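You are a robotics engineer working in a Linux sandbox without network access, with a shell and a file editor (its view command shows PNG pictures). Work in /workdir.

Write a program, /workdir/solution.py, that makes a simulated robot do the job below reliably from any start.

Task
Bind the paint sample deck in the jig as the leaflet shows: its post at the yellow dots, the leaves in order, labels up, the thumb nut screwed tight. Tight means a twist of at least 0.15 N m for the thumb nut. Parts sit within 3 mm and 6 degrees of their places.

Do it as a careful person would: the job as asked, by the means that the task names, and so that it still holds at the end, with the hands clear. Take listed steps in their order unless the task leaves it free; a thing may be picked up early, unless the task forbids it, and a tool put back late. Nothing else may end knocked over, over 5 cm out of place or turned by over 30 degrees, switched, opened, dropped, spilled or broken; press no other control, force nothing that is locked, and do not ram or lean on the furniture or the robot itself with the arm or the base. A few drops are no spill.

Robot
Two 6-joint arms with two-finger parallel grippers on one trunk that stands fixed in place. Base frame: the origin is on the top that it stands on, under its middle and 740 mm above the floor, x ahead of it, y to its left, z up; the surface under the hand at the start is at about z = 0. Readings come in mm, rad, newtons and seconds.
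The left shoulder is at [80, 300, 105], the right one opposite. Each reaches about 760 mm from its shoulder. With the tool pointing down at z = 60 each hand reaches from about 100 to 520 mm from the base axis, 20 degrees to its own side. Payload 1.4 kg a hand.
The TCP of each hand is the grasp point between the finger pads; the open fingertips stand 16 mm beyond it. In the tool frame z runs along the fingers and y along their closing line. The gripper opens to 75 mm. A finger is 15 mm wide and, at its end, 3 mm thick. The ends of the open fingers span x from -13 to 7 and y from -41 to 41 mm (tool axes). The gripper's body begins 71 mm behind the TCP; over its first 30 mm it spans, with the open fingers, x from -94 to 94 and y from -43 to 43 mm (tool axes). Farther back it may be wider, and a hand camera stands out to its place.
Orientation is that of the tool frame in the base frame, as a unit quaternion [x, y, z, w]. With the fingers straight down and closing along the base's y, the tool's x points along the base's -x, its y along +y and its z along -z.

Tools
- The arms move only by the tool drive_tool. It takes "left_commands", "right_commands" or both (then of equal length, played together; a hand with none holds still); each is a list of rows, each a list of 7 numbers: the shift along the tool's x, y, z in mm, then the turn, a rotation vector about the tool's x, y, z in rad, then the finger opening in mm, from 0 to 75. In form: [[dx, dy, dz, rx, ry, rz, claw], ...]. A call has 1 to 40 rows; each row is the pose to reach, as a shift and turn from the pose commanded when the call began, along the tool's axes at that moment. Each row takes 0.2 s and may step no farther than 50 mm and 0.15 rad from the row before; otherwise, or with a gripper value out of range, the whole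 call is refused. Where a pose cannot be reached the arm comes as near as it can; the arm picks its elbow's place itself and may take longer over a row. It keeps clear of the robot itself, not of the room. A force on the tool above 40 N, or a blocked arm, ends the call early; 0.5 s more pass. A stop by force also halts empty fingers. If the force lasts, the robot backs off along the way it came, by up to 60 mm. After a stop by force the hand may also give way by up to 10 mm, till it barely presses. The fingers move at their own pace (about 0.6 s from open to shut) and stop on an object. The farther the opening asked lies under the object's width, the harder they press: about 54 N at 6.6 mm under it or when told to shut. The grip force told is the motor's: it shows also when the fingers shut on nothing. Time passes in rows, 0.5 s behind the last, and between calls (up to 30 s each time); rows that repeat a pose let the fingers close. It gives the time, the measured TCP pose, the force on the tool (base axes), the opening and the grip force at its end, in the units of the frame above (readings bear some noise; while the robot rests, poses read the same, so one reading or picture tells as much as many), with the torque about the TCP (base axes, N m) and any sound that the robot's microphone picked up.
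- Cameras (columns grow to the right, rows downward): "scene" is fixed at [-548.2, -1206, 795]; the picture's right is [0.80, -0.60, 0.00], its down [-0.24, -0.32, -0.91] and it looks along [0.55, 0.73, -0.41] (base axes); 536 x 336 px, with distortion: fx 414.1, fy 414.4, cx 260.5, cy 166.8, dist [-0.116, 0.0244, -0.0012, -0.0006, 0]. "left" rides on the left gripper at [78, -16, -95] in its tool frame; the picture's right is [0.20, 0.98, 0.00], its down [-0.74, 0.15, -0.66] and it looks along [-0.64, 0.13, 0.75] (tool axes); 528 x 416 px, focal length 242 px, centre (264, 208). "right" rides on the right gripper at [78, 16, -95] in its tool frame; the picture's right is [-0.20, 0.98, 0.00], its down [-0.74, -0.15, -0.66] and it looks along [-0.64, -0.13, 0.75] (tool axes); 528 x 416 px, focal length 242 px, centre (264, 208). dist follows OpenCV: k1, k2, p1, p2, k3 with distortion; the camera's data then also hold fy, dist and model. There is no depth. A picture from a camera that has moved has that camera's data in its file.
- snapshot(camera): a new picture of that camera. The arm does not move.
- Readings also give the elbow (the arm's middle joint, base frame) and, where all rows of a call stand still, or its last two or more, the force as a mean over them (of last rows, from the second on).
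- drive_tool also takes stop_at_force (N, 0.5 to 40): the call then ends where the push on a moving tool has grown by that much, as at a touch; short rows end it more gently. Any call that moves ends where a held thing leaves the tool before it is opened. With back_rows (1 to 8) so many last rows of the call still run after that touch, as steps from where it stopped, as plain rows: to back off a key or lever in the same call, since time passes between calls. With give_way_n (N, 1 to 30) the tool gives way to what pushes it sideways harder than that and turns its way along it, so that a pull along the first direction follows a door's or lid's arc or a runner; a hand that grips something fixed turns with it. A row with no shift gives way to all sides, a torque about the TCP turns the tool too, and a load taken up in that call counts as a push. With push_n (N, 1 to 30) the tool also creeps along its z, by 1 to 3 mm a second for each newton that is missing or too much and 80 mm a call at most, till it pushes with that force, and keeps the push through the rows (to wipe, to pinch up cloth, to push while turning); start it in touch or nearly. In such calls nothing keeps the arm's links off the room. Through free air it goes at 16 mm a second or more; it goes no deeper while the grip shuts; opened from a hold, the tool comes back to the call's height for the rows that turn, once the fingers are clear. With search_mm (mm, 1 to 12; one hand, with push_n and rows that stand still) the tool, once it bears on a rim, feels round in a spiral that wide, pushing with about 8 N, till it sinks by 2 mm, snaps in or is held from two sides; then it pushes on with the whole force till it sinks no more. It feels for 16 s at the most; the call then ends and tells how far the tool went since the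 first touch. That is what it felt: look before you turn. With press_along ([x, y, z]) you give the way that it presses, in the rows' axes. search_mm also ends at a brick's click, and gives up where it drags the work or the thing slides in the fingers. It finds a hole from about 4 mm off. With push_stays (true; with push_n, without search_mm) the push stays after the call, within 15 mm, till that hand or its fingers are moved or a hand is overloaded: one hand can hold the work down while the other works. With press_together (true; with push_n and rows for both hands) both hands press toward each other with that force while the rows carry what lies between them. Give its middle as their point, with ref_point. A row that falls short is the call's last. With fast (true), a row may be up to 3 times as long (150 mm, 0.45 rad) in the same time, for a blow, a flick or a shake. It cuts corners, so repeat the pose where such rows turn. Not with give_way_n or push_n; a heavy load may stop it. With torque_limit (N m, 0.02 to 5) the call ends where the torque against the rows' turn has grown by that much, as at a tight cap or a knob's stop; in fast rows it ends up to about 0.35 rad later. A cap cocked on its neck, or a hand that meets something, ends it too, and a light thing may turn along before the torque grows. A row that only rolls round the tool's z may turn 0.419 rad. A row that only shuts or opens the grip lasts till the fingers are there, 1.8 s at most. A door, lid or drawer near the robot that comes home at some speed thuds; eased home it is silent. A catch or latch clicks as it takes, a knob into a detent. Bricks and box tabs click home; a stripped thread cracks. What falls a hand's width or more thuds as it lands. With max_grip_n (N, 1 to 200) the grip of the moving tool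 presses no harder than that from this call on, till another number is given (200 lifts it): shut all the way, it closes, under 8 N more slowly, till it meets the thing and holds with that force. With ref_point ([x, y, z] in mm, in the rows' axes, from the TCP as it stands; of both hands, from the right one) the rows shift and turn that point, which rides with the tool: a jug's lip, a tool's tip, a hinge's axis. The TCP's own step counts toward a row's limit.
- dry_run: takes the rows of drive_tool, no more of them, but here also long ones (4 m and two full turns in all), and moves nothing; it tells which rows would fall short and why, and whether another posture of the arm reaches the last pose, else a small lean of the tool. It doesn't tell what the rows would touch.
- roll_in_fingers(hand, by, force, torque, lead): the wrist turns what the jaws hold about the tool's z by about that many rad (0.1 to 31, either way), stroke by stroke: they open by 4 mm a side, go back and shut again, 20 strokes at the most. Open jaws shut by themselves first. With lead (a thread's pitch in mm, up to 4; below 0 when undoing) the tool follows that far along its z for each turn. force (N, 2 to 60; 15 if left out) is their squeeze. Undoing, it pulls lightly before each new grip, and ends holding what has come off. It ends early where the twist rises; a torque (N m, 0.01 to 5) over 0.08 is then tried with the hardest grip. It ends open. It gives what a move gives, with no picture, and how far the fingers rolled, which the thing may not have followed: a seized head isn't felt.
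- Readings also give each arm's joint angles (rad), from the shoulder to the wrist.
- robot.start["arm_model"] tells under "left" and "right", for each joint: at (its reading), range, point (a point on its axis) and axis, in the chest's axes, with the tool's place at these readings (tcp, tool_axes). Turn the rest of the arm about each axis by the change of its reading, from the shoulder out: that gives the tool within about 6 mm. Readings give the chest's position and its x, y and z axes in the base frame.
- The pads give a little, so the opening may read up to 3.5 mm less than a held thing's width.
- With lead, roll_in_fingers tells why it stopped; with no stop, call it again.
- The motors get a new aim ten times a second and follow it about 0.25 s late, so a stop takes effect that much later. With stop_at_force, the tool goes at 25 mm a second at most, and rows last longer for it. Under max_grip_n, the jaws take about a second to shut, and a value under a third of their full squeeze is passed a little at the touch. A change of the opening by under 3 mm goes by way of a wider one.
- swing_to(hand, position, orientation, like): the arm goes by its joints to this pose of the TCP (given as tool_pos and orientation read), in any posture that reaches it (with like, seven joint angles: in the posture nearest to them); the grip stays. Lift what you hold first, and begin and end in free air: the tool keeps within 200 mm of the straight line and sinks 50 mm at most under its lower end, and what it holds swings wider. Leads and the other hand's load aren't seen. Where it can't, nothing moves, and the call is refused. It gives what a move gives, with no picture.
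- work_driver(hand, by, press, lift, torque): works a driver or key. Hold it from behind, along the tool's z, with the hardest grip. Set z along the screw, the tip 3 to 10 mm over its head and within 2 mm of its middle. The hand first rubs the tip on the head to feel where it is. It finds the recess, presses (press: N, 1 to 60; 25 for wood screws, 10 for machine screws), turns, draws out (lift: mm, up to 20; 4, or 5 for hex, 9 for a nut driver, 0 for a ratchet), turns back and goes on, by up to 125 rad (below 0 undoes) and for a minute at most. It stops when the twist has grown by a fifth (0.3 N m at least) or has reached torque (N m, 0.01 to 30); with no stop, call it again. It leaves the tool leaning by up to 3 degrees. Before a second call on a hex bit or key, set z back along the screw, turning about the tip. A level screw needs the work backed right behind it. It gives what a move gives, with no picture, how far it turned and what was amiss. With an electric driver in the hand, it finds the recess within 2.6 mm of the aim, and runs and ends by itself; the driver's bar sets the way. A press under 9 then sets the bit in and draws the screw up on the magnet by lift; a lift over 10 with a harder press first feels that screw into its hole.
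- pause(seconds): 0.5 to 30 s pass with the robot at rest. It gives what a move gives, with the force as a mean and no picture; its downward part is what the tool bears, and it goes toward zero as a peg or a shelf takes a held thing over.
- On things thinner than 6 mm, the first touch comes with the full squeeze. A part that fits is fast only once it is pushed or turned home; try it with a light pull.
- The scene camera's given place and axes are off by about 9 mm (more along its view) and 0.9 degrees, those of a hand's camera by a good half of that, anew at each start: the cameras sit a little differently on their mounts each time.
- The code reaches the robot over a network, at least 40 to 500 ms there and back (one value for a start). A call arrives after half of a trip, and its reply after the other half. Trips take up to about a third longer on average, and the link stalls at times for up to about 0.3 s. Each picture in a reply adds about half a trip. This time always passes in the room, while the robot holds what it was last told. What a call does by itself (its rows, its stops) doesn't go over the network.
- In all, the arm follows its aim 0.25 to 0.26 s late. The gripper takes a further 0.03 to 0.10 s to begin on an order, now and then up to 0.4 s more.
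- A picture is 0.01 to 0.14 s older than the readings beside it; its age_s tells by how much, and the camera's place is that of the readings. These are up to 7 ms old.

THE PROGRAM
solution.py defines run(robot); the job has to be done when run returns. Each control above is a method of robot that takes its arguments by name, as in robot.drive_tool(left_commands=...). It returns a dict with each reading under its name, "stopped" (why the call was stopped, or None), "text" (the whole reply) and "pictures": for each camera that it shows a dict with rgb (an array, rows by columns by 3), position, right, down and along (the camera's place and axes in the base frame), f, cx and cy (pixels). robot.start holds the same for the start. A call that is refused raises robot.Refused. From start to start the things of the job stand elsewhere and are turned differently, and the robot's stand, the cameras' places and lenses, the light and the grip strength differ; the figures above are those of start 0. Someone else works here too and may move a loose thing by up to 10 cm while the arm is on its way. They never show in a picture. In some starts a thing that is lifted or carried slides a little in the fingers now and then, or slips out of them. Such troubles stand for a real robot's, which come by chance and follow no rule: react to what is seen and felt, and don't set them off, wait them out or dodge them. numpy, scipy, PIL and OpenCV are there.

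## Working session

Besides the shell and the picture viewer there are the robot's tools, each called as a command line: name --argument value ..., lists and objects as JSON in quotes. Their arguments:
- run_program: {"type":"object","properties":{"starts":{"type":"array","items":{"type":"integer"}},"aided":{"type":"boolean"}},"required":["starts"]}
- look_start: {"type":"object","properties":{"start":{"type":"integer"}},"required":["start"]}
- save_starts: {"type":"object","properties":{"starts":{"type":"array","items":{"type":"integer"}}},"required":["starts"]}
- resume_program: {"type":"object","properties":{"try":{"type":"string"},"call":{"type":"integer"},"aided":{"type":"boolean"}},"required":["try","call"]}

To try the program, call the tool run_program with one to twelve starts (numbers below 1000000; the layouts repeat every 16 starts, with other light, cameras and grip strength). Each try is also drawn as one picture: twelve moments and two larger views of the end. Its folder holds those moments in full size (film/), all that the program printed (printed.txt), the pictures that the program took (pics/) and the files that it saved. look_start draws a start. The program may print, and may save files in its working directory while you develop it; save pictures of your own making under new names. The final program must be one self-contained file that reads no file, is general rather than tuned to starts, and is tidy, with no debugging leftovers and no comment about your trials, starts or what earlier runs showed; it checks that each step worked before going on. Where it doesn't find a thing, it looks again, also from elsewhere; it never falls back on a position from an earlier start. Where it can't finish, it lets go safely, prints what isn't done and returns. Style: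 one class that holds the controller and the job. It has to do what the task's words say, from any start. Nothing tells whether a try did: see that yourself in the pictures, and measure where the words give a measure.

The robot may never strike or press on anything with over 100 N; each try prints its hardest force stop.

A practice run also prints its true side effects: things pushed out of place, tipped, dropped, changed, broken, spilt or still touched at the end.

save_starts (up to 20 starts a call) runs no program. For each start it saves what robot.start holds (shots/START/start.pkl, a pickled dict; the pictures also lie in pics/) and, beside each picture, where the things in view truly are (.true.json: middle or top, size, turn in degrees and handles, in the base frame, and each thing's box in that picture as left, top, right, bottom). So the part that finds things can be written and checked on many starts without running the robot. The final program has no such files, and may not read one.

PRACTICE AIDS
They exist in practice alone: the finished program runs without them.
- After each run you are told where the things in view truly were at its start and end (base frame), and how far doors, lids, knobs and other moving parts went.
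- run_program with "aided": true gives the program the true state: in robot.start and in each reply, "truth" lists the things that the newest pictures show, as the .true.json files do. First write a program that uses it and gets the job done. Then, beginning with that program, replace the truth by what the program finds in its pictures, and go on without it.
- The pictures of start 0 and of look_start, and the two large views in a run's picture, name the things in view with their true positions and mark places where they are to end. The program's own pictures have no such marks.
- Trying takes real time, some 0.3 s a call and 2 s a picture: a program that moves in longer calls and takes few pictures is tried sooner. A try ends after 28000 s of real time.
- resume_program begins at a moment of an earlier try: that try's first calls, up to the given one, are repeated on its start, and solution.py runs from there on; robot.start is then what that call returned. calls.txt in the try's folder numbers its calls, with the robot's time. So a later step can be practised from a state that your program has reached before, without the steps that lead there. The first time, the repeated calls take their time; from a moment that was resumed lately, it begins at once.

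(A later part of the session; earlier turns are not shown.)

```bash
cd /workdir && ls && wc -l src/* && cat src/74_hand.py
```

```text
base.py
build.py
bundle.py
calls.py
dev.py
e50.py
e51.py
e52.py
e53.py
ed.py
err1.py
err2.py
fake.py
fing.pkl
fr1.py
fr2.py
fr3.py
g6.py
geo1.py
geo2.py
geo3.py
geo4.py
geo5.py
jig.pkl
jv.pkl
kin.py
lab.py
mkresume.py
mont.py
moved.py
obs.pkl
old
ov.py
ovw.sh
pics
pre.sh
runs
shots
solution.py
sp.py
src
start0
t1.py
t10.py
t11.py
t12.py
t13.py
t14.py
t15.py
t16.py
t17.py
t18.py
t2.py
t20.py
t21.py
t22.py
t23.py
t24.py
t25.py
t26.py
t27.py
t28.py
t29.py
t3.py
t30.py
t31.py
t32.py
t33.py
t34.py
t35.py
t36.py
t37.py
t38.py
t39.py
t4.py
t40.py
t41.py
t42.py
t43.py
t44.py
t45.py
t46.py
t47.py
t5.py
t6.py
t7.py
t8.py
t9.py
tab.py
tails
v
zoom.py
  134 src/10_geom.py
  105 src/20_shapes.py
  111 src/30_view.py
   96 src/40_things.py
  282 src/50_arm.py
   83 src/60_see.py
  136 src/62_track.py
   57 src/70_find.py
  156 src/72_plan.py
  369 src/74_hand.py
 1529 total

    # ------------------------------------------------------------ handling

    def fingers(self, arm, width, force=SQUEEZE):
        arm.aim = width
        self.drive(arm, [[0.0] * 6 + [float(width)]] * 3, max_grip_n=force)

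    def in_hand(self, arm):
        """The tool's pose in the frame of the part that it holds."""
        return inverse(self.placed(arm.held)) @ self.tool(arm)

    def pick(self, thing):
        arm, grip, opening = self.plan(thing)
        print("  plan", arm.name, round(heading_of(self.placed(thing) @ grip) / DEG % 360 - 180), round(180 - tilt_of(grip) / DEG), self.placed(thing)[:3, 3], round(tilt_of(self.placed(thing)) / DEG), carry(grip, TIP).round(), opening)  # DEV

        def goal(height=0.0):
            return raised(self.placed(thing) @ grip, height)

        if goal()[1, 3] / arm.point[0, 1] < 0.6:
            self.make_room(arm)
        arm.span = self.span(thing, grip)
        planned, rise = goal(), 24.0 if arm.span < 10 else 14.0
        self.travel(arm, goal(rise + 35), width=arm.span + opening)
        self.loosen(thing, SHIFTED)
        thing.tries += 1
        if not self.confirm(arm, thing) or self.sits(thing):
            return
        if length(step_of(inverse(planned) @ goal()) / np.repeat((30, 15 * DEG), 3)) > 1 or not self.reaches(arm, goal(), margin=DEG):
            return
        self.slide(arm, goal(rise), 8)
        if not self.confirm(arm, thing):
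            return
        self.settle(arm, goal(rise), TIP, 1.5, 3, 2 * DEG, 3)
        self.slide(arm, goal(), 4, touching=True)
        if carry(goal(), TIP)[2] > 2:
            self.settle(arm, goal(), TIP, 2.0, 1.2, 3 * DEG, 2)
        else:
            self.sink(arm, TIP, (self.tool(arm) - goal())[2, 3] + 1.5)
        e = step_of(inverse(goal()) @ self.tool(arm)) / (1, 1, 1, DEG, DEG, DEG)  # DEV
        self.fingers(arm, 0)
        if abs(arm.width - arm.span + 1.5) > 3.5:
            print("  width", arm.width, e)  # DEV
            self.fingers(arm, arm.span + opening)
            self.lose(thing, "didn't come between the fingers")
        arm.held, arm.source, arm.bias, arm.lead = thing, self.tool(arm), ORIGIN, 0.0
        self.assume(thing, self.placed(thing), SHIFTED * (1, 1, 1, 3, 3, 2), arm)
        if self.threaded(thing):  # it stays on the post, as the fingers may have the leaf below it too
            print("  RESEAT")  # DEV
            self.slide(arm, raised(self.tool(arm), 4), 2)
            self.lower(arm)
            return self.release(arm)
        self.slide(arm, raised(self.tool(arm), 30), 8)
        fit = self.watch(arm, "lifted")[0]
        print("  grip", e.round(1), arm.width, "in hand", (step_of(inverse(grip) @ self.in_hand(arm)) / (1, 1, 1, DEG, DEG, DEG)).round(1), fit and round(fit.quality, 2))  # DEV

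    def let_go(self, arm, parent=None):
        thing, arm.held = arm.held, None
        self.fingers(arm, arm.span + GAP - 4)
        self.assume(thing, self.placed(thing), SHIFTED * (1, 1, 1.5, 2, 2, 1), parent)
        self.slide(arm, raised(self.tool(arm), 45), 8)

    def lay_down(self, arm, tool):
        print("  stage", tool[:3, 3], heading_of(tool) / DEG)  # DEV
        self.make_room(arm)
        self.travel(arm, raised(tool, 20))
        self.slide(arm, tool, 4, touching=True)
        thing, T = arm.held, self.placed(arm.held)
        self.let_go(arm)
        self.assume(thing, at_rest(T), LYING / 2)

    def prospect(self, arm, tool):
        """How much of the jig and the post the camera would see past the held part, from this pose of the tool."""
        to_camera = inverse(self.camera(arm))
        held = [(arm.held.shape, to_camera @ self.placed(arm.held))]
        to_camera = to_camera @ self.tool(arm) @ inverse(tool)
        return sum(weight * len(visible_edges(arm.view, thing.shape, to_camera @ self.placed(thing), held))
                   for thing, weight in ((self.jig, 1), (self.post, 10)) if thing.base is not None)

    def expect_post(self, tip):
        """Takes the post's tip to be near a place, within the play that the jig leaves to the back cover."""
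        x, y, _ = np.clip(carry(inverse(self.placed(self.jig)), tip) - (POST_X, 0, 0), -1, 1)
        self.assume(self.post, self.placed(self.jig) @ flat(POST_X + x, y, JIG_BED + THICK + POST_HEIGHT), (0.6, 0.6, 0.2, 0, 0, 0), self.jig)

    def watch(self, arm, tag=""):
        """Learns from one picture where the part that is due, the jig and the post are; gives their fits."""
        self.loosen(self.due, 0.1 * SHIFTED)
        view = self.picture(arm)
        fits = [self.track(view, thing) if thing.base is not None else None for thing in (self.due, self.jig, self.post)]
        if arm.held and not fits[0]:
            fits[0] = self.regain(view, arm.held)
        self.report(tag, fits)  # DEV
        return fits

    def over_seat(self, arm, height, aside=(0, 0)):
        """The tool's pose that holds its part at a height over its seat."""
        return self.facing(arm, arm.held, self.seat(arm.held) @ pose((*aside, height) - arm.bias), self.in_hand(arm), arm.lead)

    def hole_in_hand(self, arm):
        """The lower end of the held part's hole or post, in the tool's frame."""
        return carry(inverse(self.in_hand(arm)), (POST_X * (not arm.held.round), 0, -arm.held.height))

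    def approach(self, arm, top):
        """Brings the held part over the jig, after a look from beside it. Makes sure of both."""
        thing = arm.held
        self.make_room(arm)
        self.travel(arm, max((self.over_seat(arm, top + 22, (0, y)) for y in (0, -35, 35, -60, 60)),
                             key=lambda tool: self.prospect(arm, tool)))
        self.loosen(self.jig, SHIFTED * LEVEL)
        seen, jig, post = self.watch(arm, "aside")
        if not post and (not jig or jig.colour < 0.45):
            self.lose(self.jig, "isn't where it was")
        require(self.can_seat(arm, thing, self.in_hand(arm), DEG), f"the {thing.name} has shifted in the fingers")
        self.slide(arm, self.over_seat(arm, top + 10 + 10 * (not seen)), 10)
        seen_now, jig_now, _ = self.watch(arm, "over")
        if not jig and not jig_now:
            self.lose(self.jig, "isn't where it was")
        if not seen and not seen_now:
            self.lay_down(arm, self.stage(arm, thing))
            raise RuntimeError(f"the {thing.name} wasn't to be seen in the fingers")

    def descend(self, arm, aim, entry, depth):
        """Lines the held part up by eye, so that it passes an aim at the entry's height, and sinks it below that."""
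        for _ in range(3):
            point = self.hole_in_hand(arm)
            way = self.sink_way(arm, point)
            self.settle(arm, pose(5 * way) @ self.over_seat(arm, entry - 0.5, aim), point, 0.55, 2.0, 1.5 * DEG, 8)
            self.watch(arm, "aim")
            off = self.offset(arm.held)[0] + arm.bias
            miss = (off - (off[2] - entry + 0.5) * way @ self.seat(arm.held)[:3, :3])[:2] - aim
            print("        miss", miss.round(1))  # DEV
            if length(miss) < 0.75:
                break
        self.sink(arm, point, off[2] - entry + depth + 3)

    def landing(self, arm):
        """Looks how far from its seat the held part has come to rest."""
        self.loosen(arm.held, 0.5 * SHIFTED)
        self.loosen(self.jig, 0.2 * SHIFTED * LEVEL)
        self.watch(arm, "sunk")
        return self.offset(arm.held) + arm.bias

    def bed(self, arm):
        """Lowers the back cover between the jig's guides and stops. Where it lands on a stop, it's drawn off that."""
        top, entry = JIG_TOP - JIG_BED, JIG_STOP - JIG_BED
        self.approach(arm, top)
        self.settle(arm, self.over_seat(arm, top + 6), carry(inverse(self.in_hand(arm)), (-58, 0, 0)), 1.5, 3, 1.5 * DEG, 4)
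        self.slide(arm, self.over_seat(arm, entry + 9), 4)
        self.watch(arm, "low")
        self.descend(arm, (-0.3, 0), entry, 1.0)
        for push in (2.5, 3.0, 3.5, 4.0, 4.5):
            off = self.landing(arm)
            if off[:, 2].max() < 1.9 + 0.2 * push:
                return
            print("  PUSH", off[:, 2].round(1))  # DEV
            self.slide(arm, self.over_seat(arm, -1, (-push * np.sign(off[0, 0] + 0.4), 0)), 1, touching=True)
        raise RuntimeError("the back cover won't go in")

    def thread(self, arm, depth):
        """Brings the hole of the held part over the post's tip and down by a depth."""
        thing, entry = arm.held, self.entry()
        self.approach(arm, entry)
        outward = unit((self.sink_way(arm, TIP) @ self.seat(thing)[:3, :3])[:2])
        aims = [0.3 * outward] + [1.1 * turn(a * DEG * UP)[:2, :2] @ outward for a in (0, 120, 240)]
        feeler = -3.5 * outward  # the nut sinks too little to judge by eye alone, so it first feels for the height of the tip
        for attempt, aim in enumerate([feeler] * (thing is self.nut) + aims):
            self.descend(arm, aim, entry, depth)
            height = self.landing(arm)[0, 2]
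            if aim is not feeler and height < entry - 0.6 * depth:
                return
            # Where the part came to rest tells how far off its distance from the camera was judged.
            sight = (self.camera(arm)[:3, 3] - carry(self.tool(arm), self.hole_in_hand(arm))) @ self.seat(thing)[:3, :3]
            arm.bias = arm.bias + sight / sight[2] * np.clip(entry - 0.4 - height, -2.5, 2.5) / (1 + attempt)
            print("  FELT" if aim is feeler else "  MISS", arm.bias)  # DEV
            self.sink(arm, self.hole_in_hand(arm), -depth - 6)
            self.watch(arm, "up")
        self.lay_down(arm, self.stage(arm, thing))
        raise RuntimeError(f"the {thing.name} won't go over the post")

    def lower(self, arm):
        """Slides the held part down the post, shaking it where it catches on the step below the thread."""
        self.slide(arm, self.over_seat(arm, 1), 3, touching=True)
        for aside in ring(0, 0, 0, 1.2, 6)[[0, 3, 1, 4, 2, 5], :2]:
            height = self.offset(arm.held)[0, 2] + arm.bias[2]
            if height < 7.8:
                return
            print("  height", round(height, 1))  # DEV
            self.slide(arm, self.over_seat(arm, height + 3, aside), 3, touching=True)
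            self.slide(arm, self.over_seat(arm, 1, aside), 3, touching=True)
        require(self.watch(arm, "stuck")[2], f"the {arm.held.name} isn't on the post")

    def release(self, arm):
        """Lets go of the part in the jig and looks how it lies."""
        thing = arm.held
        self.let_go(arm, self.jig)
        self.loosen(self.jig, 0.5 * SHIFTED * LEVEL)
        if thing is not self.back:
            self.expect_post(self.placed(self.post)[:3, 3])
        if not self.watch(arm, "done")[0]:
            self.lose(thing, "isn't to be seen in the jig")

    def put_in(self, arm):
        """Brings the held part into the jig; the nut is started on its thread."""
        arm.bias = ORIGIN
        if arm.held is self.back:
            self.bed(arm)
        elif arm.held is self.nut:
            first, last = self.sweep(arm, self.in_hand(arm))
            arm.lead = 0.7 * first
            self.thread(arm, PILOT)
            self.wind(arm, self.in_hand(arm), last, self.entry() - PILOT - arm.bias[2], PRESS, torque_limit=TWIST)
        else:
            self.thread(arm, 8.0)
            self.lower(arm)
        self.release(arm)

    def accept(self, thing):
        """Counts a part that sits in its place to the stack."""
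        self.assume(thing, self.seat(thing) if thing is not self.back else self.placed(thing), 0.1 * SHIFTED, self.jig)
        self.stack.append(thing)
        if thing is self.back:
            self.expect_post(carry(self.placed(thing), (POST_X, 0, POST_HEIGHT)))
        if not thing.round:
            self.jig.shape = jig_shape(len(self.stack))
            self.jig.probes = [(colour, 0.7 * weight, points) for colour, weight, points in JIG_PROBES] + [
                (colour, 0.3 * weight, points + (JIG_BED + THICK * len(self.stack)) * UP) for colour, weight, points in thing.probes]

    # ------------------------------------------------------------ the nut

    def lead_of(self, arm, heading):
        """The lead at which the camera looks along a heading while the tool is at the post."""
        dx, dy = self.seat(self.nut)[:2, 3] - arm.point[0, :2]
        return wrap(heading - np.arctan2(dy, dx))

    def wind(self, arm, grip, last, height, press=0.0, **options):
        """Swings the tool round the post to a lead, as for a nut at a height over its seat. Gives the twist on the wrist.

        Joints that hardly move get no lead for their friction, and the command lies lower by press, so that the deck stays down.
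        """
        first, place, postures = self.lead_of(arm, heading_of(self.tool(arm)) - np.pi), raised(self.seat(self.nut), height), [arm.q]
        for lead in np.linspace(first, last, int(abs(last - first) / (8 * DEG)) + 2)[1:]:
            postures.append(self.posture(arm, self.facing(arm, self.nut, place, grip, lead), postures[-1], MARGIN / 3))
        band = arm.band * self.loads(arm, arm.q)
        lags = band.mean(0) + 0.4 * (band[1] - band[0]) * np.tanh(np.diff(postures, axis=0) / (0.5 * DEG))
        lags[:, 1] -= press / self.point_rates(arm, TIP)[2, 1]
        reply = self.send(arm, list(np.clip(postures[1:] + lags, arm.low + 1e-3, arm.high - 1e-3)), **options)
        return reply[arm.name + "_wrist_torque"] @ forward(arm, arm.q)[0][:3, 2]

    def inspect(self, arm):
        """Looks how high the nut stands over its seat and over the washer, and how far a corner of the deck is lifted."""
        self.loosen(self.nut, 0.5 * SHIFTED)
        if not self.watch(arm, "stroke")[0] or not self.sits(self.nut):
            self.lose(self.nut, "isn't on the post")
        level = self.placed(self.jig) @ flat(0, 0, JIG_BED + THICK * (len(self.stack) - 1))
        self.assume(self.front, raised(level, 0.4), SHIFTED * (0.5, 0.5, 1, 3, 1, 1), self.jig)
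        self.track(arm.view, self.front)
        gap = (inverse(self.placed(self.front)) @ self.placed(self.nut))[2, 3] - self.nut.height - THICK
        lift = carry(inverse(level) @ self.placed(self.front), oblong(-75, 75, 23))[:, 2].max()
        return max(self.offset(self.nut)[0, 2], 0.0), gap, lift

    def press_home(self, arm):
        """Presses the label end of the deck down between the guides."""
        print("  HOME")  # DEV
        place = self.placed(self.jig) @ flat(-45, 0, JIG_BED + THICK * (len(self.stack) - 1))
        goals = (self.facing(arm, self.nut, place, pointing_down(0, 0, 0, 0, pitch * DEG) @ pose(-TIP)) for pitch in range(0, 31, 5))
        goal = next((goal for goal in goals if self.reaches(arm, goal, raised(goal, 25))), None)
        require(goal is not None, "the deck is wedged in the jig")
        self.travel(arm, raised(goal, 15))
        self.fingers(arm, 0)
        self.slide(arm, raised(goal, -14), 3, touching=True)
        self.slide(arm, raised(goal, 25), 8)

    def tighten(self):
        """Turns the nut down stroke by stroke, until it lies on the washer and withstands the twist.

        A wrist that yields to the twist pushes the nut aside. The last strokes are short, and lie where that doesn't tip the deck.
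        """
        nut, opening = self.nut, self.nut.width + GAP - 4
        grips = [pointing_down(0, 0, -10, 0, pitch * DEG) @ pose(-TIP * UP) for pitch in (0, 3, 6, 10, 15, 20, 25, 30)]
        (first, last), arm, grip = max(((self.sweep(arm, grip), arm, grip) for grip in grips for arm in self.arms),
                                       key=lambda option: option[0][0] - option[0][1] + tilt_of(option[2]))
        print("  tighten", arm.name, first / DEG, last / DEG, round(180 - tilt_of(grip) / DEG))  # DEV
        require(first - last > 30 * DEG, "the thumb nut can't be turned where it is")
        half = min(45 * DEG, (first - last) / 2)
        middle = np.clip(self.lead_of(arm, heading_of(self.placed(self.jig)) + SIDE[1] * DEG), last + half, first - half)

        def goal(height):
            return self.facing(arm, nut, raised(self.seat(nut), height), grip, first)

        self.make_room(arm)
        self.travel(arm, goal(28), width=opening)
        self.loosen(self.jig, SHIFTED * LEVEL)
        if not self.watch(arm, "above")[1]:
            self.lose(self.jig, "isn't where it was")
        self.slide(arm, goal(max(self.offset(nut)[0, 2], 0.0)), 4)
        lookout, idle, lifts = first, [], []
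        for _ in range(16 + int(6 * 2 * np.pi / (first - last))):
            height, gap, lift = self.inspect(arm)
            print("      gap", round(gap, 1), "lift", round(lift, 1))  # DEV
            if gap < 1.7 and first != middle + half:
                first, last = middle + half, middle - half
                self.expect_post(carry(self.placed(self.jig), (POST_X + SIDE[0], SIDE[0], 0)))
                self.wind(arm, grip, first, height)
                continue
            self.settle(arm, goal(height), TIP * UP, 1.2, 2.0, 2 * DEG, 3)
            self.fingers(arm, 0, FIRM if gap < 3.5 else SQUEEZE)
            require(abs(arm.width - nut.width + 2) < 3.5, "the thumb nut didn't come between the fingers")
            twist = -self.wind(arm, grip, first - 10 * DEG, height, PRESS) - max(idle, default=0.15) if gap < 3.5 else 0.0
            print("      width", arm.width, "twist", round(twist, 2), "idle", np.round(idle[-1:], 2))  # DEV
            if twist < 0.8 * TWIST:
                self.wind(arm, grip, last, height, PRESS, torque_limit=float(np.clip(TWIST - twist, 0.15, TWIST)))
            self.fingers(arm, opening)
            if twist >= 0.8 * TWIST:
                self.wind(arm, grip, lookout, height + 2)
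                lift = self.inspect(arm)[2]
                print("      final lift", round(lift, 1))  # DEV
                self.slide(arm, raised(self.tool(arm), 45), 8)
                return self.accept(nut) if lift < 2.2 else self.press_home(arm)
            idle.append(abs(self.wind(arm, grip, first, height)))
        raise RuntimeError("the thumb nut doesn't get tight")

    # ------------------------------------------------------------ the job

    def advance(self, thing):
        """Takes the next step toward having a part in its place."""
        self.find(self.jig)
        arm = next((arm for arm in self.arms if arm.held), None)
        if arm and self.can_seat(arm, thing, self.in_hand(arm), 2 * DEG):
            self.put_in(arm)
        elif arm:
            self.lay_down(arm, self.stage(arm, thing))
        elif thing.base is None:
            self.find(thing)
        elif not self.sits(thing):
            self.pick(thing)
        elif thing is self.nut:
            self.tighten()
        else:
            self.accept(thing)

    def add(self, thing):
        """Brings a part into its place, starting anew from how things are after each trouble."""
        self.due = thing
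        for _ in range(STEPS):
            try:
                self.advance(thing)
            except (RuntimeError, self.robot.Refused) as trouble:
                print(f"Trouble: {trouble}.")
                print("   at", self.robot.n)  # DEV
            if thing in self.stack:
                return True
        return False

    def bind(self):
        for arm in self.arms:
            self.picture(arm, self.robot.start)
        if all(self.add(part) for part in self.parts):
            print("The deck is bound and the thumb nut is tight.")
        else:
            print("Not done:", ", ".join(part.name for part in self.parts if part not in self.stack))
        for arm in self.arms:
            with contextlib.suppress(RuntimeError, self.robot.Refused):
                if arm.held:
                    self.lay_down(arm, arm.source)
            with contextlib.suppress(RuntimeError, self.robot.Refused):
                self.park(arm)


def run(robot):
    DeckBinder(robot).bind()
```

```bash
cd /workdir && cat src/10_geom.py src/20_shapes.py src/30_view.py src/40_things.py
```

```text
"""Binds the paint sample deck: back cover, seven leaves, front cover, washer and thumb nut.

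Lengths are in mm, angles in rad, poses are 4 x 4 matrices. The hand cameras fit edge models of the
parts to their pictures; one Kalman filter holds the parts' poses and the errors of arms and cameras.
"""
import contextlib
import functools
import itertools
from types import SimpleNamespace

import cv2
import numpy as np
from scipy.spatial import ConvexHull
from scipy.spatial.transform import Rotation

DEG = np.pi / 180
UP = np.array([0.0, 0.0, 1.0])
ORIGIN = np.zeros(3)


# ---------------------------------------------------------------- poses

def turn(vector):
    return cv2.Rodrigues(np.array(vector, float))[0]


def turn_of(matrix):
    return Rotation.from_matrix(matrix).as_rotvec()


def pose(place=ORIGIN, axes=None):
    T = np.eye(4)
    T[:3, 3] = place
    if axes is not None:
        T[:3, :3] = axes
    return T


def flat(x, y, z, heading=0.0):
    return pose((x, y, z), turn((0, 0, heading)))


def pointing_down(x, y, z, heading=0.0, pitch=0.0):
    """A tool pose whose camera looks along the heading, the fingers leaning forward by the pitch."""
    return flat(x, y, z, heading) @ pose(axes=turn((0, np.pi - pitch, 0)))


def inverse(T):
    return pose(-T[:3, :3].T @ T[:3, 3], T[:3, :3].T)


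def carry(T, points):
    return np.asarray(points, float) @ T[:3, :3].T + T[:3, 3]


def nudge(step):
    return pose(step[:3], turn(step[3:]))


def step_of(T):
    return np.concatenate([T[:3, 3], turn_of(T[:3, :3])])


def raised(T, height):
    return pose(height * UP) @ T


def heading_of(T):
    return np.arctan2(T[1, 0], T[0, 0])


def tilt_of(T):
    return np.arccos(np.clip(T[2, 2], -1, 1))


def toppled(axis, angle):
    """A turn of the nut about its middle."""
    return pose(-5 * UP, turn(angle * np.asarray(axis))) @ pose(5 * UP)


def at_rest(T):
    """The pose turned so that it lies upright, on its side or upside down, whichever is nearest."""
    quarters = round(tilt_of(T) / (90 * DEG) - 0.15)
    return pose(T[:3, 3], turn(unit(np.cross(T[:3, 2], UP)) * (tilt_of(T) - quarters * 90 * DEG)) @ T[:3, :3])


def wrap(angle):
    return (angle + np.pi) % (2 * np.pi) - np.pi


def length(v):
    return np.linalg.norm(v, axis=-1)


def unit(v):
    return v / np.maximum(length(v)[..., None], 1e-9)


# ---------------------------------------------------------------- arm kinematics

def forward(arm, q):
    """The tool's pose at these joint angles, and its Jacobian (base axes, about the TCP)."""
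    R, shift = np.eye(3), ORIGIN
    axes, points = np.empty((6, 3)), np.empty((6, 3))
    for j in range(6):
        axes[j], points[j] = R @ arm.axis[j], R @ arm.point[j] + shift
        R = R @ turn(arm.axis[j] * (q[j] - arm.rest[j]))
        shift = points[j] - R @ arm.point[j]
    T = pose(shift, R) @ arm.home
    return T, np.vstack([np.cross(axes, T[:3, 3] - points).T, axes.T])


def solve(arm, goal, q=None, margin=0.0):
    """Joint angles for a tool pose, kept a margin off their limits; out of reach, the place counts most."""
    if q is None:
        dx, dy = goal[:2, 3] - arm.point[0, :2]
        bearing = np.arctan2(dy, dx)
        q = arm.rest.copy()
        q[0] = bearing * arm.axis[0, 2]
        q[5] = wrap(heading_of(goal) + np.pi - bearing) * arm.axis[5, 2]
    weight = np.array([1, 1, 1, 50, 50, 50])
    low, high = arm.low + margin * np.array([1, 1, 3, 1, 1, 1]), arm.high - margin
    q = np.clip(q, low, high)
    for _ in range(30):
        T, J = forward(arm, q)
        miss = weight * np.concatenate([goal[:3, 3] - T[:3, 3], turn_of(goal[:3, :3] @ T[:3, :3].T)])
        J = J * weight[:, None]
        step = np.linalg.solve(J.T @ J + 9 * np.eye(6), J.T @ miss)
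        J = J * ~(((q <= low) & (step < 0)) | ((q >= high) & (step > 0)))
        step = np.linalg.solve(J.T @ J + 9 * np.eye(6), J.T @ miss)
        q = np.clip(q + step * min(1.0, 0.5 / max(np.abs(step).max(), 1e-9)), low, high)
        if np.abs(step).max() < 5e-5:
            break
    return q

# ---------------------------------------------------------------- edge models

def box(x, y, z):
    return np.array(list(itertools.product(x, y, z)), float)


def rounded_box(x, y, bottom, top, cut):
    return np.concatenate([box((-x + a, x - a), (-y + b, y - b), (bottom + c, top - c)) for a, b, c in cut * (1 - np.eye(3))])


def ring(x, y, z, radius, n=24):
    a = np.arange(n) * 2 * np.pi / n
    return np.c_[x + radius * np.cos(a), y + radius * np.sin(a), np.full(n, float(z))]


def oblong(x0, x1, y, z=0.0):
    return np.array([(x0, y, z), (x1, y, z), (x1, -y, z), (x0, -y, z)], float)


def make_shape(solids, marks=(), spacing=3.0):
    """Convex solids and outlines on their level faces, both as (tag, corners), kept as points along their edges."""
    edges, hulls = [], []
    for tag, corners in solids:
        hull = ConvexHull(corners)
        hulls.append((np.unique(hull.equations.round(6), axis=0), hull.points))
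        for i, k in itertools.product(range(len(hull.neighbors)), range(3)):
            j = hull.neighbors[i, k]
            a, b = hull.equations[i, :3], hull.equations[j, :3]
            if tag and i < j and a @ b < 0.9999:
                edges.append((tag, *hull.points[np.delete(hull.simplices[i], k)], a, b, a @ b > 0.94 or tag == "rounded"))
    for tag, outline in marks:
        face = -UP if outline[0, 2] < 0 else UP
        edges += [(tag, p, q, face, face, False) for p, q in zip(outline, np.roll(outline, -1, 0))]
    rows = []
    for tag, p, q, a, b, smooth in edges:
        n = max(1, int(length(q - p) / spacing))
        rows += [(tag, p + (q - p) * (i + 0.5) / n, unit(q - p), a, b, smooth) for i in range(n)]
    names = ("tag", "point", "along", "face_a", "face_b", "smooth")
    return SimpleNamespace(solids=hulls, **dict(zip(names, map(np.array, zip(*rows)))))


def hidden_by(shape, points, eye):
    """Which points lie behind one of the shape's solids, seen from the eye (all in the shape's frame)."""
    hidden = np.zeros(len(points), bool)
    for planes, _ in shape.solids:
        rate = (eye - points) @ planes[:, :3].T
        rate = np.where(np.abs(rate) < 1e-9, 1e-9, rate)
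        t = -(points @ planes[:, :3].T + planes[:, 3] + 0.05) / rate
        hidden |= np.where(rate < 0, t, 0).max(1).clip(0) < np.where(rate > 0, t, 1).min(1).clip(None, 1)
    return hidden


def distance_to(shape, points):
    """About how far each point lies outside the shape."""
    return np.min([(points @ planes[:, :3].T + planes[:, 3]).max(1) for planes, _ in shape.solids], axis=0)


@functools.lru_cache(16)
def hand_shape(width):
    """The fingers at an opening and the gripper's body, in the tool's frame."""
    solids = [("", box((-70, 8), (-70, 70), (-85, -58)))]
    for side in (1, -1):
        def level(z, far, inner, outer):
            return [(x, side * (width / 2 + y), z) for x, y in ((6.8, inner), (far, inner), (6.8, outer), (far, inner + 1.5))]
        knee = level(-10.2, -28.6, 1.1, 7.4)
        solids += [("finger", np.array(level(16, -3.5, -0.1, 2.8) + [(-15.5, side * (width / 2 + 0.4), 5.2)] + knee)),
                   ("finger", np.array(knee + level(-48, -61, 3.0, 22.8))),
                   ("", np.array(level(-48, -61, 3.0, 22.8) + level(-58, -69, 3.3, 27)))]
    return make_shape(solids)


def hand_points(width):
    """Points on the fingers and under the gripper's body, in the tool's frame."""
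    return np.r_[hand_shape(width).point, box(np.linspace(-94, 94, 20), np.linspace(-43, 43, 9), (-71,)),
                 box(np.linspace(-70, 8, 7), (-70, -55, 55, 70), (-58,))]


# A part's frame lies in the middle of its top face, the post's in its tip, the jig's under its middle; x points to the post.
POST_X, POST_HEIGHT, THICK = 57.0, 36.0, 3.0
JIG_BASE, JIG_BED, JIG_STOP, JIG_TOP = 10.1, 26.7, 29.4, 60.8
PLATE = ("rim", box((-75, 75), (-23, 23), (-THICK, 0)))
HOLE = ("hole", ring(POST_X, 0, 0, 3.4, 16))
LEAF = make_shape([PLATE], [HOLE, ("label", oblong(-67.2, -42.8, 20.2))])
FRONT_COVER = make_shape([PLATE], [HOLE, ("label", oblong(-66.7, -43.3, 19.8))])
SHAFT = [np.r_[ring(0, 0, -POST_HEIGHT, 2.5), ring(0, 0, -14, 2.5)], np.r_[ring(0, 0, -14, 3), ring(0, 0, -1.3, 3), ring(0, 0, -0.3, 2)]]
POST = make_shape([("rounded", corners) for corners in SHAFT], spacing=1.2)
BACK_COVER = make_shape([PLATE] + [("rounded", corners + (POST_X, 0, POST_HEIGHT)) for corners in SHAFT])
WASHER = make_shape([("rim", np.r_[ring(0, 0, 0, 10.8, 32), ring(0, 0, -THICK, 10.8, 32)])], [("hole", ring(0, 0, 0, 3.35, 16))])
NUT = make_shape([("rim", np.r_[ring(0, 0, 0, 12.85, 32), ring(0, 0, -10, 12.85, 32)]),
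                  ("", np.r_[ring(0, 0, -10, 8), ring(0, 0, -13, 8)])], [("hole", ring(0, 0, z, 3.0, 16)) for z in (0, -13)])


def jig_shape(plates=0):
    """The jig, with as many plates in it as hide some of its edges."""
    solids = [("rounded", rounded_box(95.2, 45, 1.8, JIG_BASE, 1.55)), ("rounded", rounded_box(70.4, 17.9, 5, JIG_BED, 0.85))]
    if plates:
        solids.append(("", box((-75.5, 75.5), (-23.5, 23.5), (JIG_BED - 1, JIG_BED + plates * THICK - 0.5))))
    for side in (1, -1):
        solids.append(("stop", box((side * 76.1, side * 85.2), (-11.8, 11.8), (JIG_BASE, JIG_STOP))))
        for ends, top in (((51.4, 65.1), 34.6), ((-51.5, -65.3), JIG_TOP)):
            profile = ((24, JIG_BASE), (24, top - 5.3), (27.1, top), (33, top), (33, JIG_BASE))
            solids.append(("guide", np.array([(x, side * y, z) for x in ends for y, z in profile])))
    return make_shape(solids, [("dot", ring(82.3, side * 30.2, JIG_BASE + 0.1, 8.2, 16)) for side in (1, -1)])


# ---------------------------------------------------------------- pictures (poses in the camera's frame)

GAMMA = 1.4


def make_view(picture):
    rgb = np.asarray(picture["rgb"], np.float32)[..., :3]
    return SimpleNamespace(rgb=rgb, f=picture["f"], centre=np.array([picture["cx"], picture["cy"]]) - 0.5,
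                           size=np.array(rgb.shape[1::-1]), tone=cv2.GaussianBlur((rgb + 4) ** GAMMA, (0, 0), 0.6),
                           blocked=np.zeros(rgb.shape[:2], np.uint8), colours={})


def masked(view, blocked):
    return SimpleNamespace(**{**vars(view), "blocked": blocked, "colours": {}})


def project(view, points):
    return view.f * points[..., :2] / np.maximum(points[..., 2:], 1.0) + view.centre


def in_sight(view, pixels):
    u, v = np.clip(pixels.round(), 0, view.size - 1).astype(int).T
    return ((pixels >= 2) & (pixels < view.size - 3)).all(-1) & (view.blocked[v, u] == 0)


def silhouette(view, shape, T, grow=0):
    """The pixels that a shape covers, grown or shrunk by some."""
    mask = np.zeros_like(view.blocked)
    for _, corners in shape.solids:
        points = carry(T, corners)
        if points[:, 2].min() > 5:
            cv2.fillConvexPoly(mask, cv2.convexHull((project(view, points) * 16).astype(np.int32)), 1, shift=4)
    disc = cv2.getStructuringElement(cv2.MORPH_ELLIPSE, (2 * abs(grow) + 1,) * 2)
    return (cv2.dilate if grow > 0 else cv2.erode)(mask, disc)


def sample(image, pixels):
    grid = pixels.reshape(-1, pixels.shape[-2], 2).astype(np.float32)
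    values = cv2.remap(image, grid, None, cv2.INTER_LINEAR, borderMode=cv2.BORDER_CONSTANT)
    return values.reshape(pixels.shape[:-1] + image.shape[2:])


def visible_edges(view, shape, T, others=()):
    """Indices of the shape's edge points that the camera should see, past other (shape, pose) pairs."""
    eye = inverse(T)[:3, 3]
    to_eye = unit(eye - shape.point)
    a, b = (to_eye * shape.face_a).sum(1), (to_eye * shape.face_b).sum(1)
    points = carry(T, shape.point)
    seen = np.where(shape.smooth, a * b < 0, np.maximum(a, b) > 0.02) & (points[:, 2] > 20)
    seen &= np.abs((to_eye * shape.along).sum(1)) < 0.97
    index = np.flatnonzero(seen & in_sight(view, project(view, points)))
    for other, place in ((shape, T), *others):
        back = inverse(place)
        index = index[~hidden_by(other, carry(back, points[index]), back[:3, 3])]
    return index


def finger_edges(view, shape, T):
    """The edge points on the outline of the fingers."""
    index = visible_edges(view, shape, T)
    index = index[shape.point[index, 2] > -42]
    u, v = project(view, carry(T, shape.point[index])).round().astype(int).T
    return index[silhouette(view, shape, T, -2)[v, u] == 0]


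def match_edges(view, shape, T, index, reach):
    """For each edge point the picture's edge across it, within reach: its pixel, normal and strength."""
    points = carry(T, shape.point[index])
    pixels = project(view, points)
    along = unit(project(view, points + 0.1 * shape.along[index] @ T[:3, :3].T) - pixels)
    normal = along[:, ::-1] * (1, -1)
    offsets = np.arange(-reach - 1.5, reach + 1.6, 0.5)
    line = pixels[:, None] + offsets[:, None] * normal[:, None]
    profile = sum(sample(view.tone, np.clip(line + k * along[:, None], 0, view.size - 1)) for k in (-1.2, 0, 1.2)) / 3
    change = (profile[:, 4:] - profile[:, :-4]) * profile.mean(1, keepdims=True) ** (0.5 / GAMMA - 1) / (2 * GAMMA)
    grey = change.mean(2, keepdims=True)
    strength = np.sqrt(grey[..., 0] ** 2 + 2.0 * ((change - grey) ** 2).sum(2))
    left, mid, right = strength[:, :-2], strength[:, 1:-1], strength[:, 2:]
    offsets = offsets[3:-3]
    score = np.sqrt(mid) * np.exp(-0.5 * (offsets / (0.7 * reach)) ** 2) * ((mid >= left) & (mid > right))
    rows, best = np.arange(len(index)), score.argmax(1)
    left, mid, right = left[rows, best], mid[rows, best], right[rows, best]
    shift = offsets[best] + 0.25 * (right - left) / np.maximum(2 * mid - left - right, 1e-6)
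    found = score[rows, best] > 0
    return pixels + np.where(found, shift, 0)[:, None] * normal, normal, np.where(found, mid, 0)


def fit_edges(view, shape, start, spread, reach, select):
    """The shape's pose near a start of known covariance, from the edge points that select(pose) names.

    Gives the pose, the curvature and slope of the picture's cost there, and which points were confirmed.
    """
    T, prior = start, np.linalg.inv(spread)
    for reach in np.maximum(reach * 0.75 ** np.arange(int(np.log(reach / 2) / 0.29) + 3), 2.0):
        index = select(T)
        if len(index) < 10:
            return None
        found, normal, strength = match_edges(view, shape, T, index, reach)
        for _ in range(2):
            points = carry(T, shape.point[index])
            miss = ((project(view, points) - found) * normal).sum(1)
            rate = np.c_[normal, -(normal * points[:, :2]).sum(1) / points[:, 2]] * (view.f / points[:, 2:]) @ T[:3, :3]
            J = np.c_[rate, np.cross(shape.point[index], rate)]
            weight = (np.minimum(strength, 1) / (1 + (miss / (0.25 * reach)) ** 2) / (0.35 * reach)) ** 2
            curvature, slope = J.T @ (J * weight[:, None]), J.T @ (weight * miss)
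            step = -np.linalg.solve(curvature + prior, slope + prior @ step_of(inverse(start) @ T))
            T = T @ nudge(step)
    good = (np.abs(miss) < 0.8) & (strength > 0.45)
    return SimpleNamespace(pose=T, curvature=curvature, slope=slope + curvature @ step, index=index, good=good, quality=good.mean())


# ---------------------------------------------------------------- colours

# Ranges of hue (degrees), saturation and brightness (1 is that of the picture's lighter parts).
# Brass is told from wood as being yellower or else deeper in colour, and it may glare.
COLOURS = {
    "purple": ((255, 295), (0.25, 2), (0.15, 9)), "blue": ((220, 240), (0.3, 2), (0.15, 9)),
    "teal": ((160, 192), (0.35, 2), (0.15, 9)), "green": ((98, 142), (0.28, 2), (0.15, 9)),
    "yellow": ((43, 66), (0.4, 2), (0.5, 9)), "orange": ((14, 31), (0.58, 2), (0.3, 9)),
    "red": ((-12, 12), (0.42, 2), (0.2, 9)), "jig blue": ((204, 221), (0.16, 0.66), (0.1, 9)),
    "brass": ((41.5, 76), (0.3, 2), (0.12, 9)),
    "dark": (None, (-1, 0.25), (-1, 0.62)), "white": (None, (-1, 0.24), (0.85, 9)), "any": (None, (-1, 2), (-1, 99))}
LEAF_ORDER = ("purple", "blue", "teal", "green", "yellow", "orange", "red")


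def likeness(view, colour):
    """For each pixel, 1 where it has the colour, -1 where not and 0 where the hand is in the way."""
    if not view.colours:
        hue, saturation, brightness = cv2.split(cv2.cvtColor(cv2.GaussianBlur(view.rgb, (0, 0), 0.7), cv2.COLOR_RGB2HSV))
        view.colours["all"] = hue, saturation, brightness / np.percentile(brightness[view.blocked == 0], 75)
    if colour not in view.colours:
        hue, saturation, brightness = view.colours["all"]
        hues, saturations, brightnesses = COLOURS[colour]
        inside = np.minimum(np.minimum(saturation - saturations[0], saturations[1] - saturation) / 0.06,
                            np.minimum(brightness - brightnesses[0], brightnesses[1] - brightness) / 0.08)
        if hues:
            off = hue - np.mean(hues) + (colour == "brass") * 30 * (saturation - 0.55)
            inside = np.minimum(inside, (np.ptp(hues) / 2 - np.abs((off + 180) % 360 - 180)) / 2.5)
        if colour == "brass":
            inside = np.maximum(inside, (view.rgb[..., 1] - 244) / 8)
        view.colours[colour] = (inside.clip(-1, 1) * (view.blocked == 0)).astype(np.float32)
    return view.colours[colour]


def colour_score(view, probes, poses):
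    """For each pose, how well the picture has the probes' colours (up to 1), and how much of them it shows."""
    score = shown = 0.0
    for colour, weight, points in probes:
        pixels = project(view, points @ poses[:, :3, :3].transpose(0, 2, 1) + poses[:, None, :3, 3])
        score = score + weight * sample(likeness(view, colour), pixels).mean(1)
        shown = shown + abs(weight) * sample((view.blocked == 0).astype(np.float32), pixels).mean(1)
    return score, shown


def scatter(T, spread, n, random):
    """Random poses round a pose."""
    steps = random.multivariate_normal(np.zeros(6), spread, n, method="cholesky")
    poses = np.tile(np.eye(4), (n, 1, 1))
    poses[:, :3, :3], poses[:, :3, 3] = Rotation.from_rotvec(steps[:, 3:]).as_matrix(), steps[:, :3]
    return T @ poses, steps


def colour_fit(view, probes, start, spread, random):
    """The pose near a start at which the colours fit best, by ever narrower random tries."""
    T, prior = start, np.linalg.inv(spread)
    for scale in (1.3, 0.8, 0.5, 0.3, 0.2, 0.1):
        poses, steps = scatter(T, spread * scale ** 2, 250, random)
        off = steps + step_of(inverse(start) @ T)
        score = colour_score(view, probes, poses)[0] - 0.004 * ((off @ prior) * off).sum(1)
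        T = T @ nudge(steps[np.argsort(-score)[:8]].mean(0))
    return T


def grid(x, y, z=0.0):
    return box(np.linspace(*x), y, (z,))


def border(x, y, z=0.0):
    return np.r_[grid((-x + 6, x - 6, 10), (-y, y), z), box((-x, x), np.linspace(-y + 6, y - 6, 5), (z,))]


# Probes: a colour, the weight for (or against) it, and the points at which it should show. The main colour is first,
# and last is the mark that tells which way round a thing lies.
def leaf_probes(colour):
    return [(colour, 0.45, np.r_[grid((-39, 72, 8), (-20.5, 0, 20.5)), box((-72,), (-18, 0, 18), (0,))]),
            (colour, -0.35, border(78, 26, -1.5)), (colour, -0.1, grid((-64, -46, 2), (-16, -6, 6, 16))),
            ("white", 0.1, grid((-64, -46, 2), (-16, -6, 6, 16)))]


FRONT_PROBES = [*[(colour, 0.08, box((10 * i - 30,), (-14, -5, 5, 14), (0,))) for i, colour in enumerate(LEAF_ORDER)],
                ("white", 0.3, np.r_[grid((39, 72, 4), (-20, -9, 9, 20)), grid((-38, 30, 5), (-20, 20))]),
                ("white", -0.14, grid((-64, -46, 2), (-16, 0, 16)))]
BACK_PROBES = [("dark", 0.45, grid((-72, 72, 9), (-20.5, -8, 8, 20.5))), ("dark", -0.4, border(78, 26.5, -1.5)),
               ("brass", 0.15, box((POST_X,), (0,), (8, 14, 20, 26, 31)))]
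WASHER_PROBES = [("dark", 0.55, np.r_[ring(0, 0, 0, 6, 8), ring(0, 0, 0, 9.5, 12)]), ("dark", -0.45, ring(0, 0, -1.5, 14.5, 16))]
NUT_PROBES = [("brass", 0.55, np.r_[ring(0, 0, 0, 6.5, 8), ring(0, 0, 0, 11, 12), ring(0, 0, -9, 11, 12)]),
              ("brass", -0.45, ring(0, 0, -5, 20, 16))]
POST_PROBES = [("any", 1.0, box((0,), (0,), (0, -3, -6, -9)))]
JIG_PROBES = [("jig blue", 0.45, np.r_[grid((-91, 68, 9), (-41, -30, 30, 41), JIG_BASE), box((-91, 91), (-15, 0, 15), (JIG_BASE,))]),
              ("jig blue", -0.35, border(100, 50, 4)), ("yellow", 0.2, box((80, 86), (-33, -28, 28, 33), (JIG_BASE,)))]

# The jig, the post as it stands in the jig, then the parts in the order in which the leaflet stacks them.
THINGS = [("jig", jig_shape(), JIG_PROBES), ("post", POST, POST_PROBES), ("back cover", BACK_COVER, BACK_PROBES),
          *[(colour + " leaf", LEAF, leaf_probes(colour)) for colour in LEAF_ORDER],
          ("front cover", FRONT_COVER, FRONT_PROBES), ("washer", WASHER, WASHER_PROBES), ("thumb nut", NUT, NUT_PROBES)]
```

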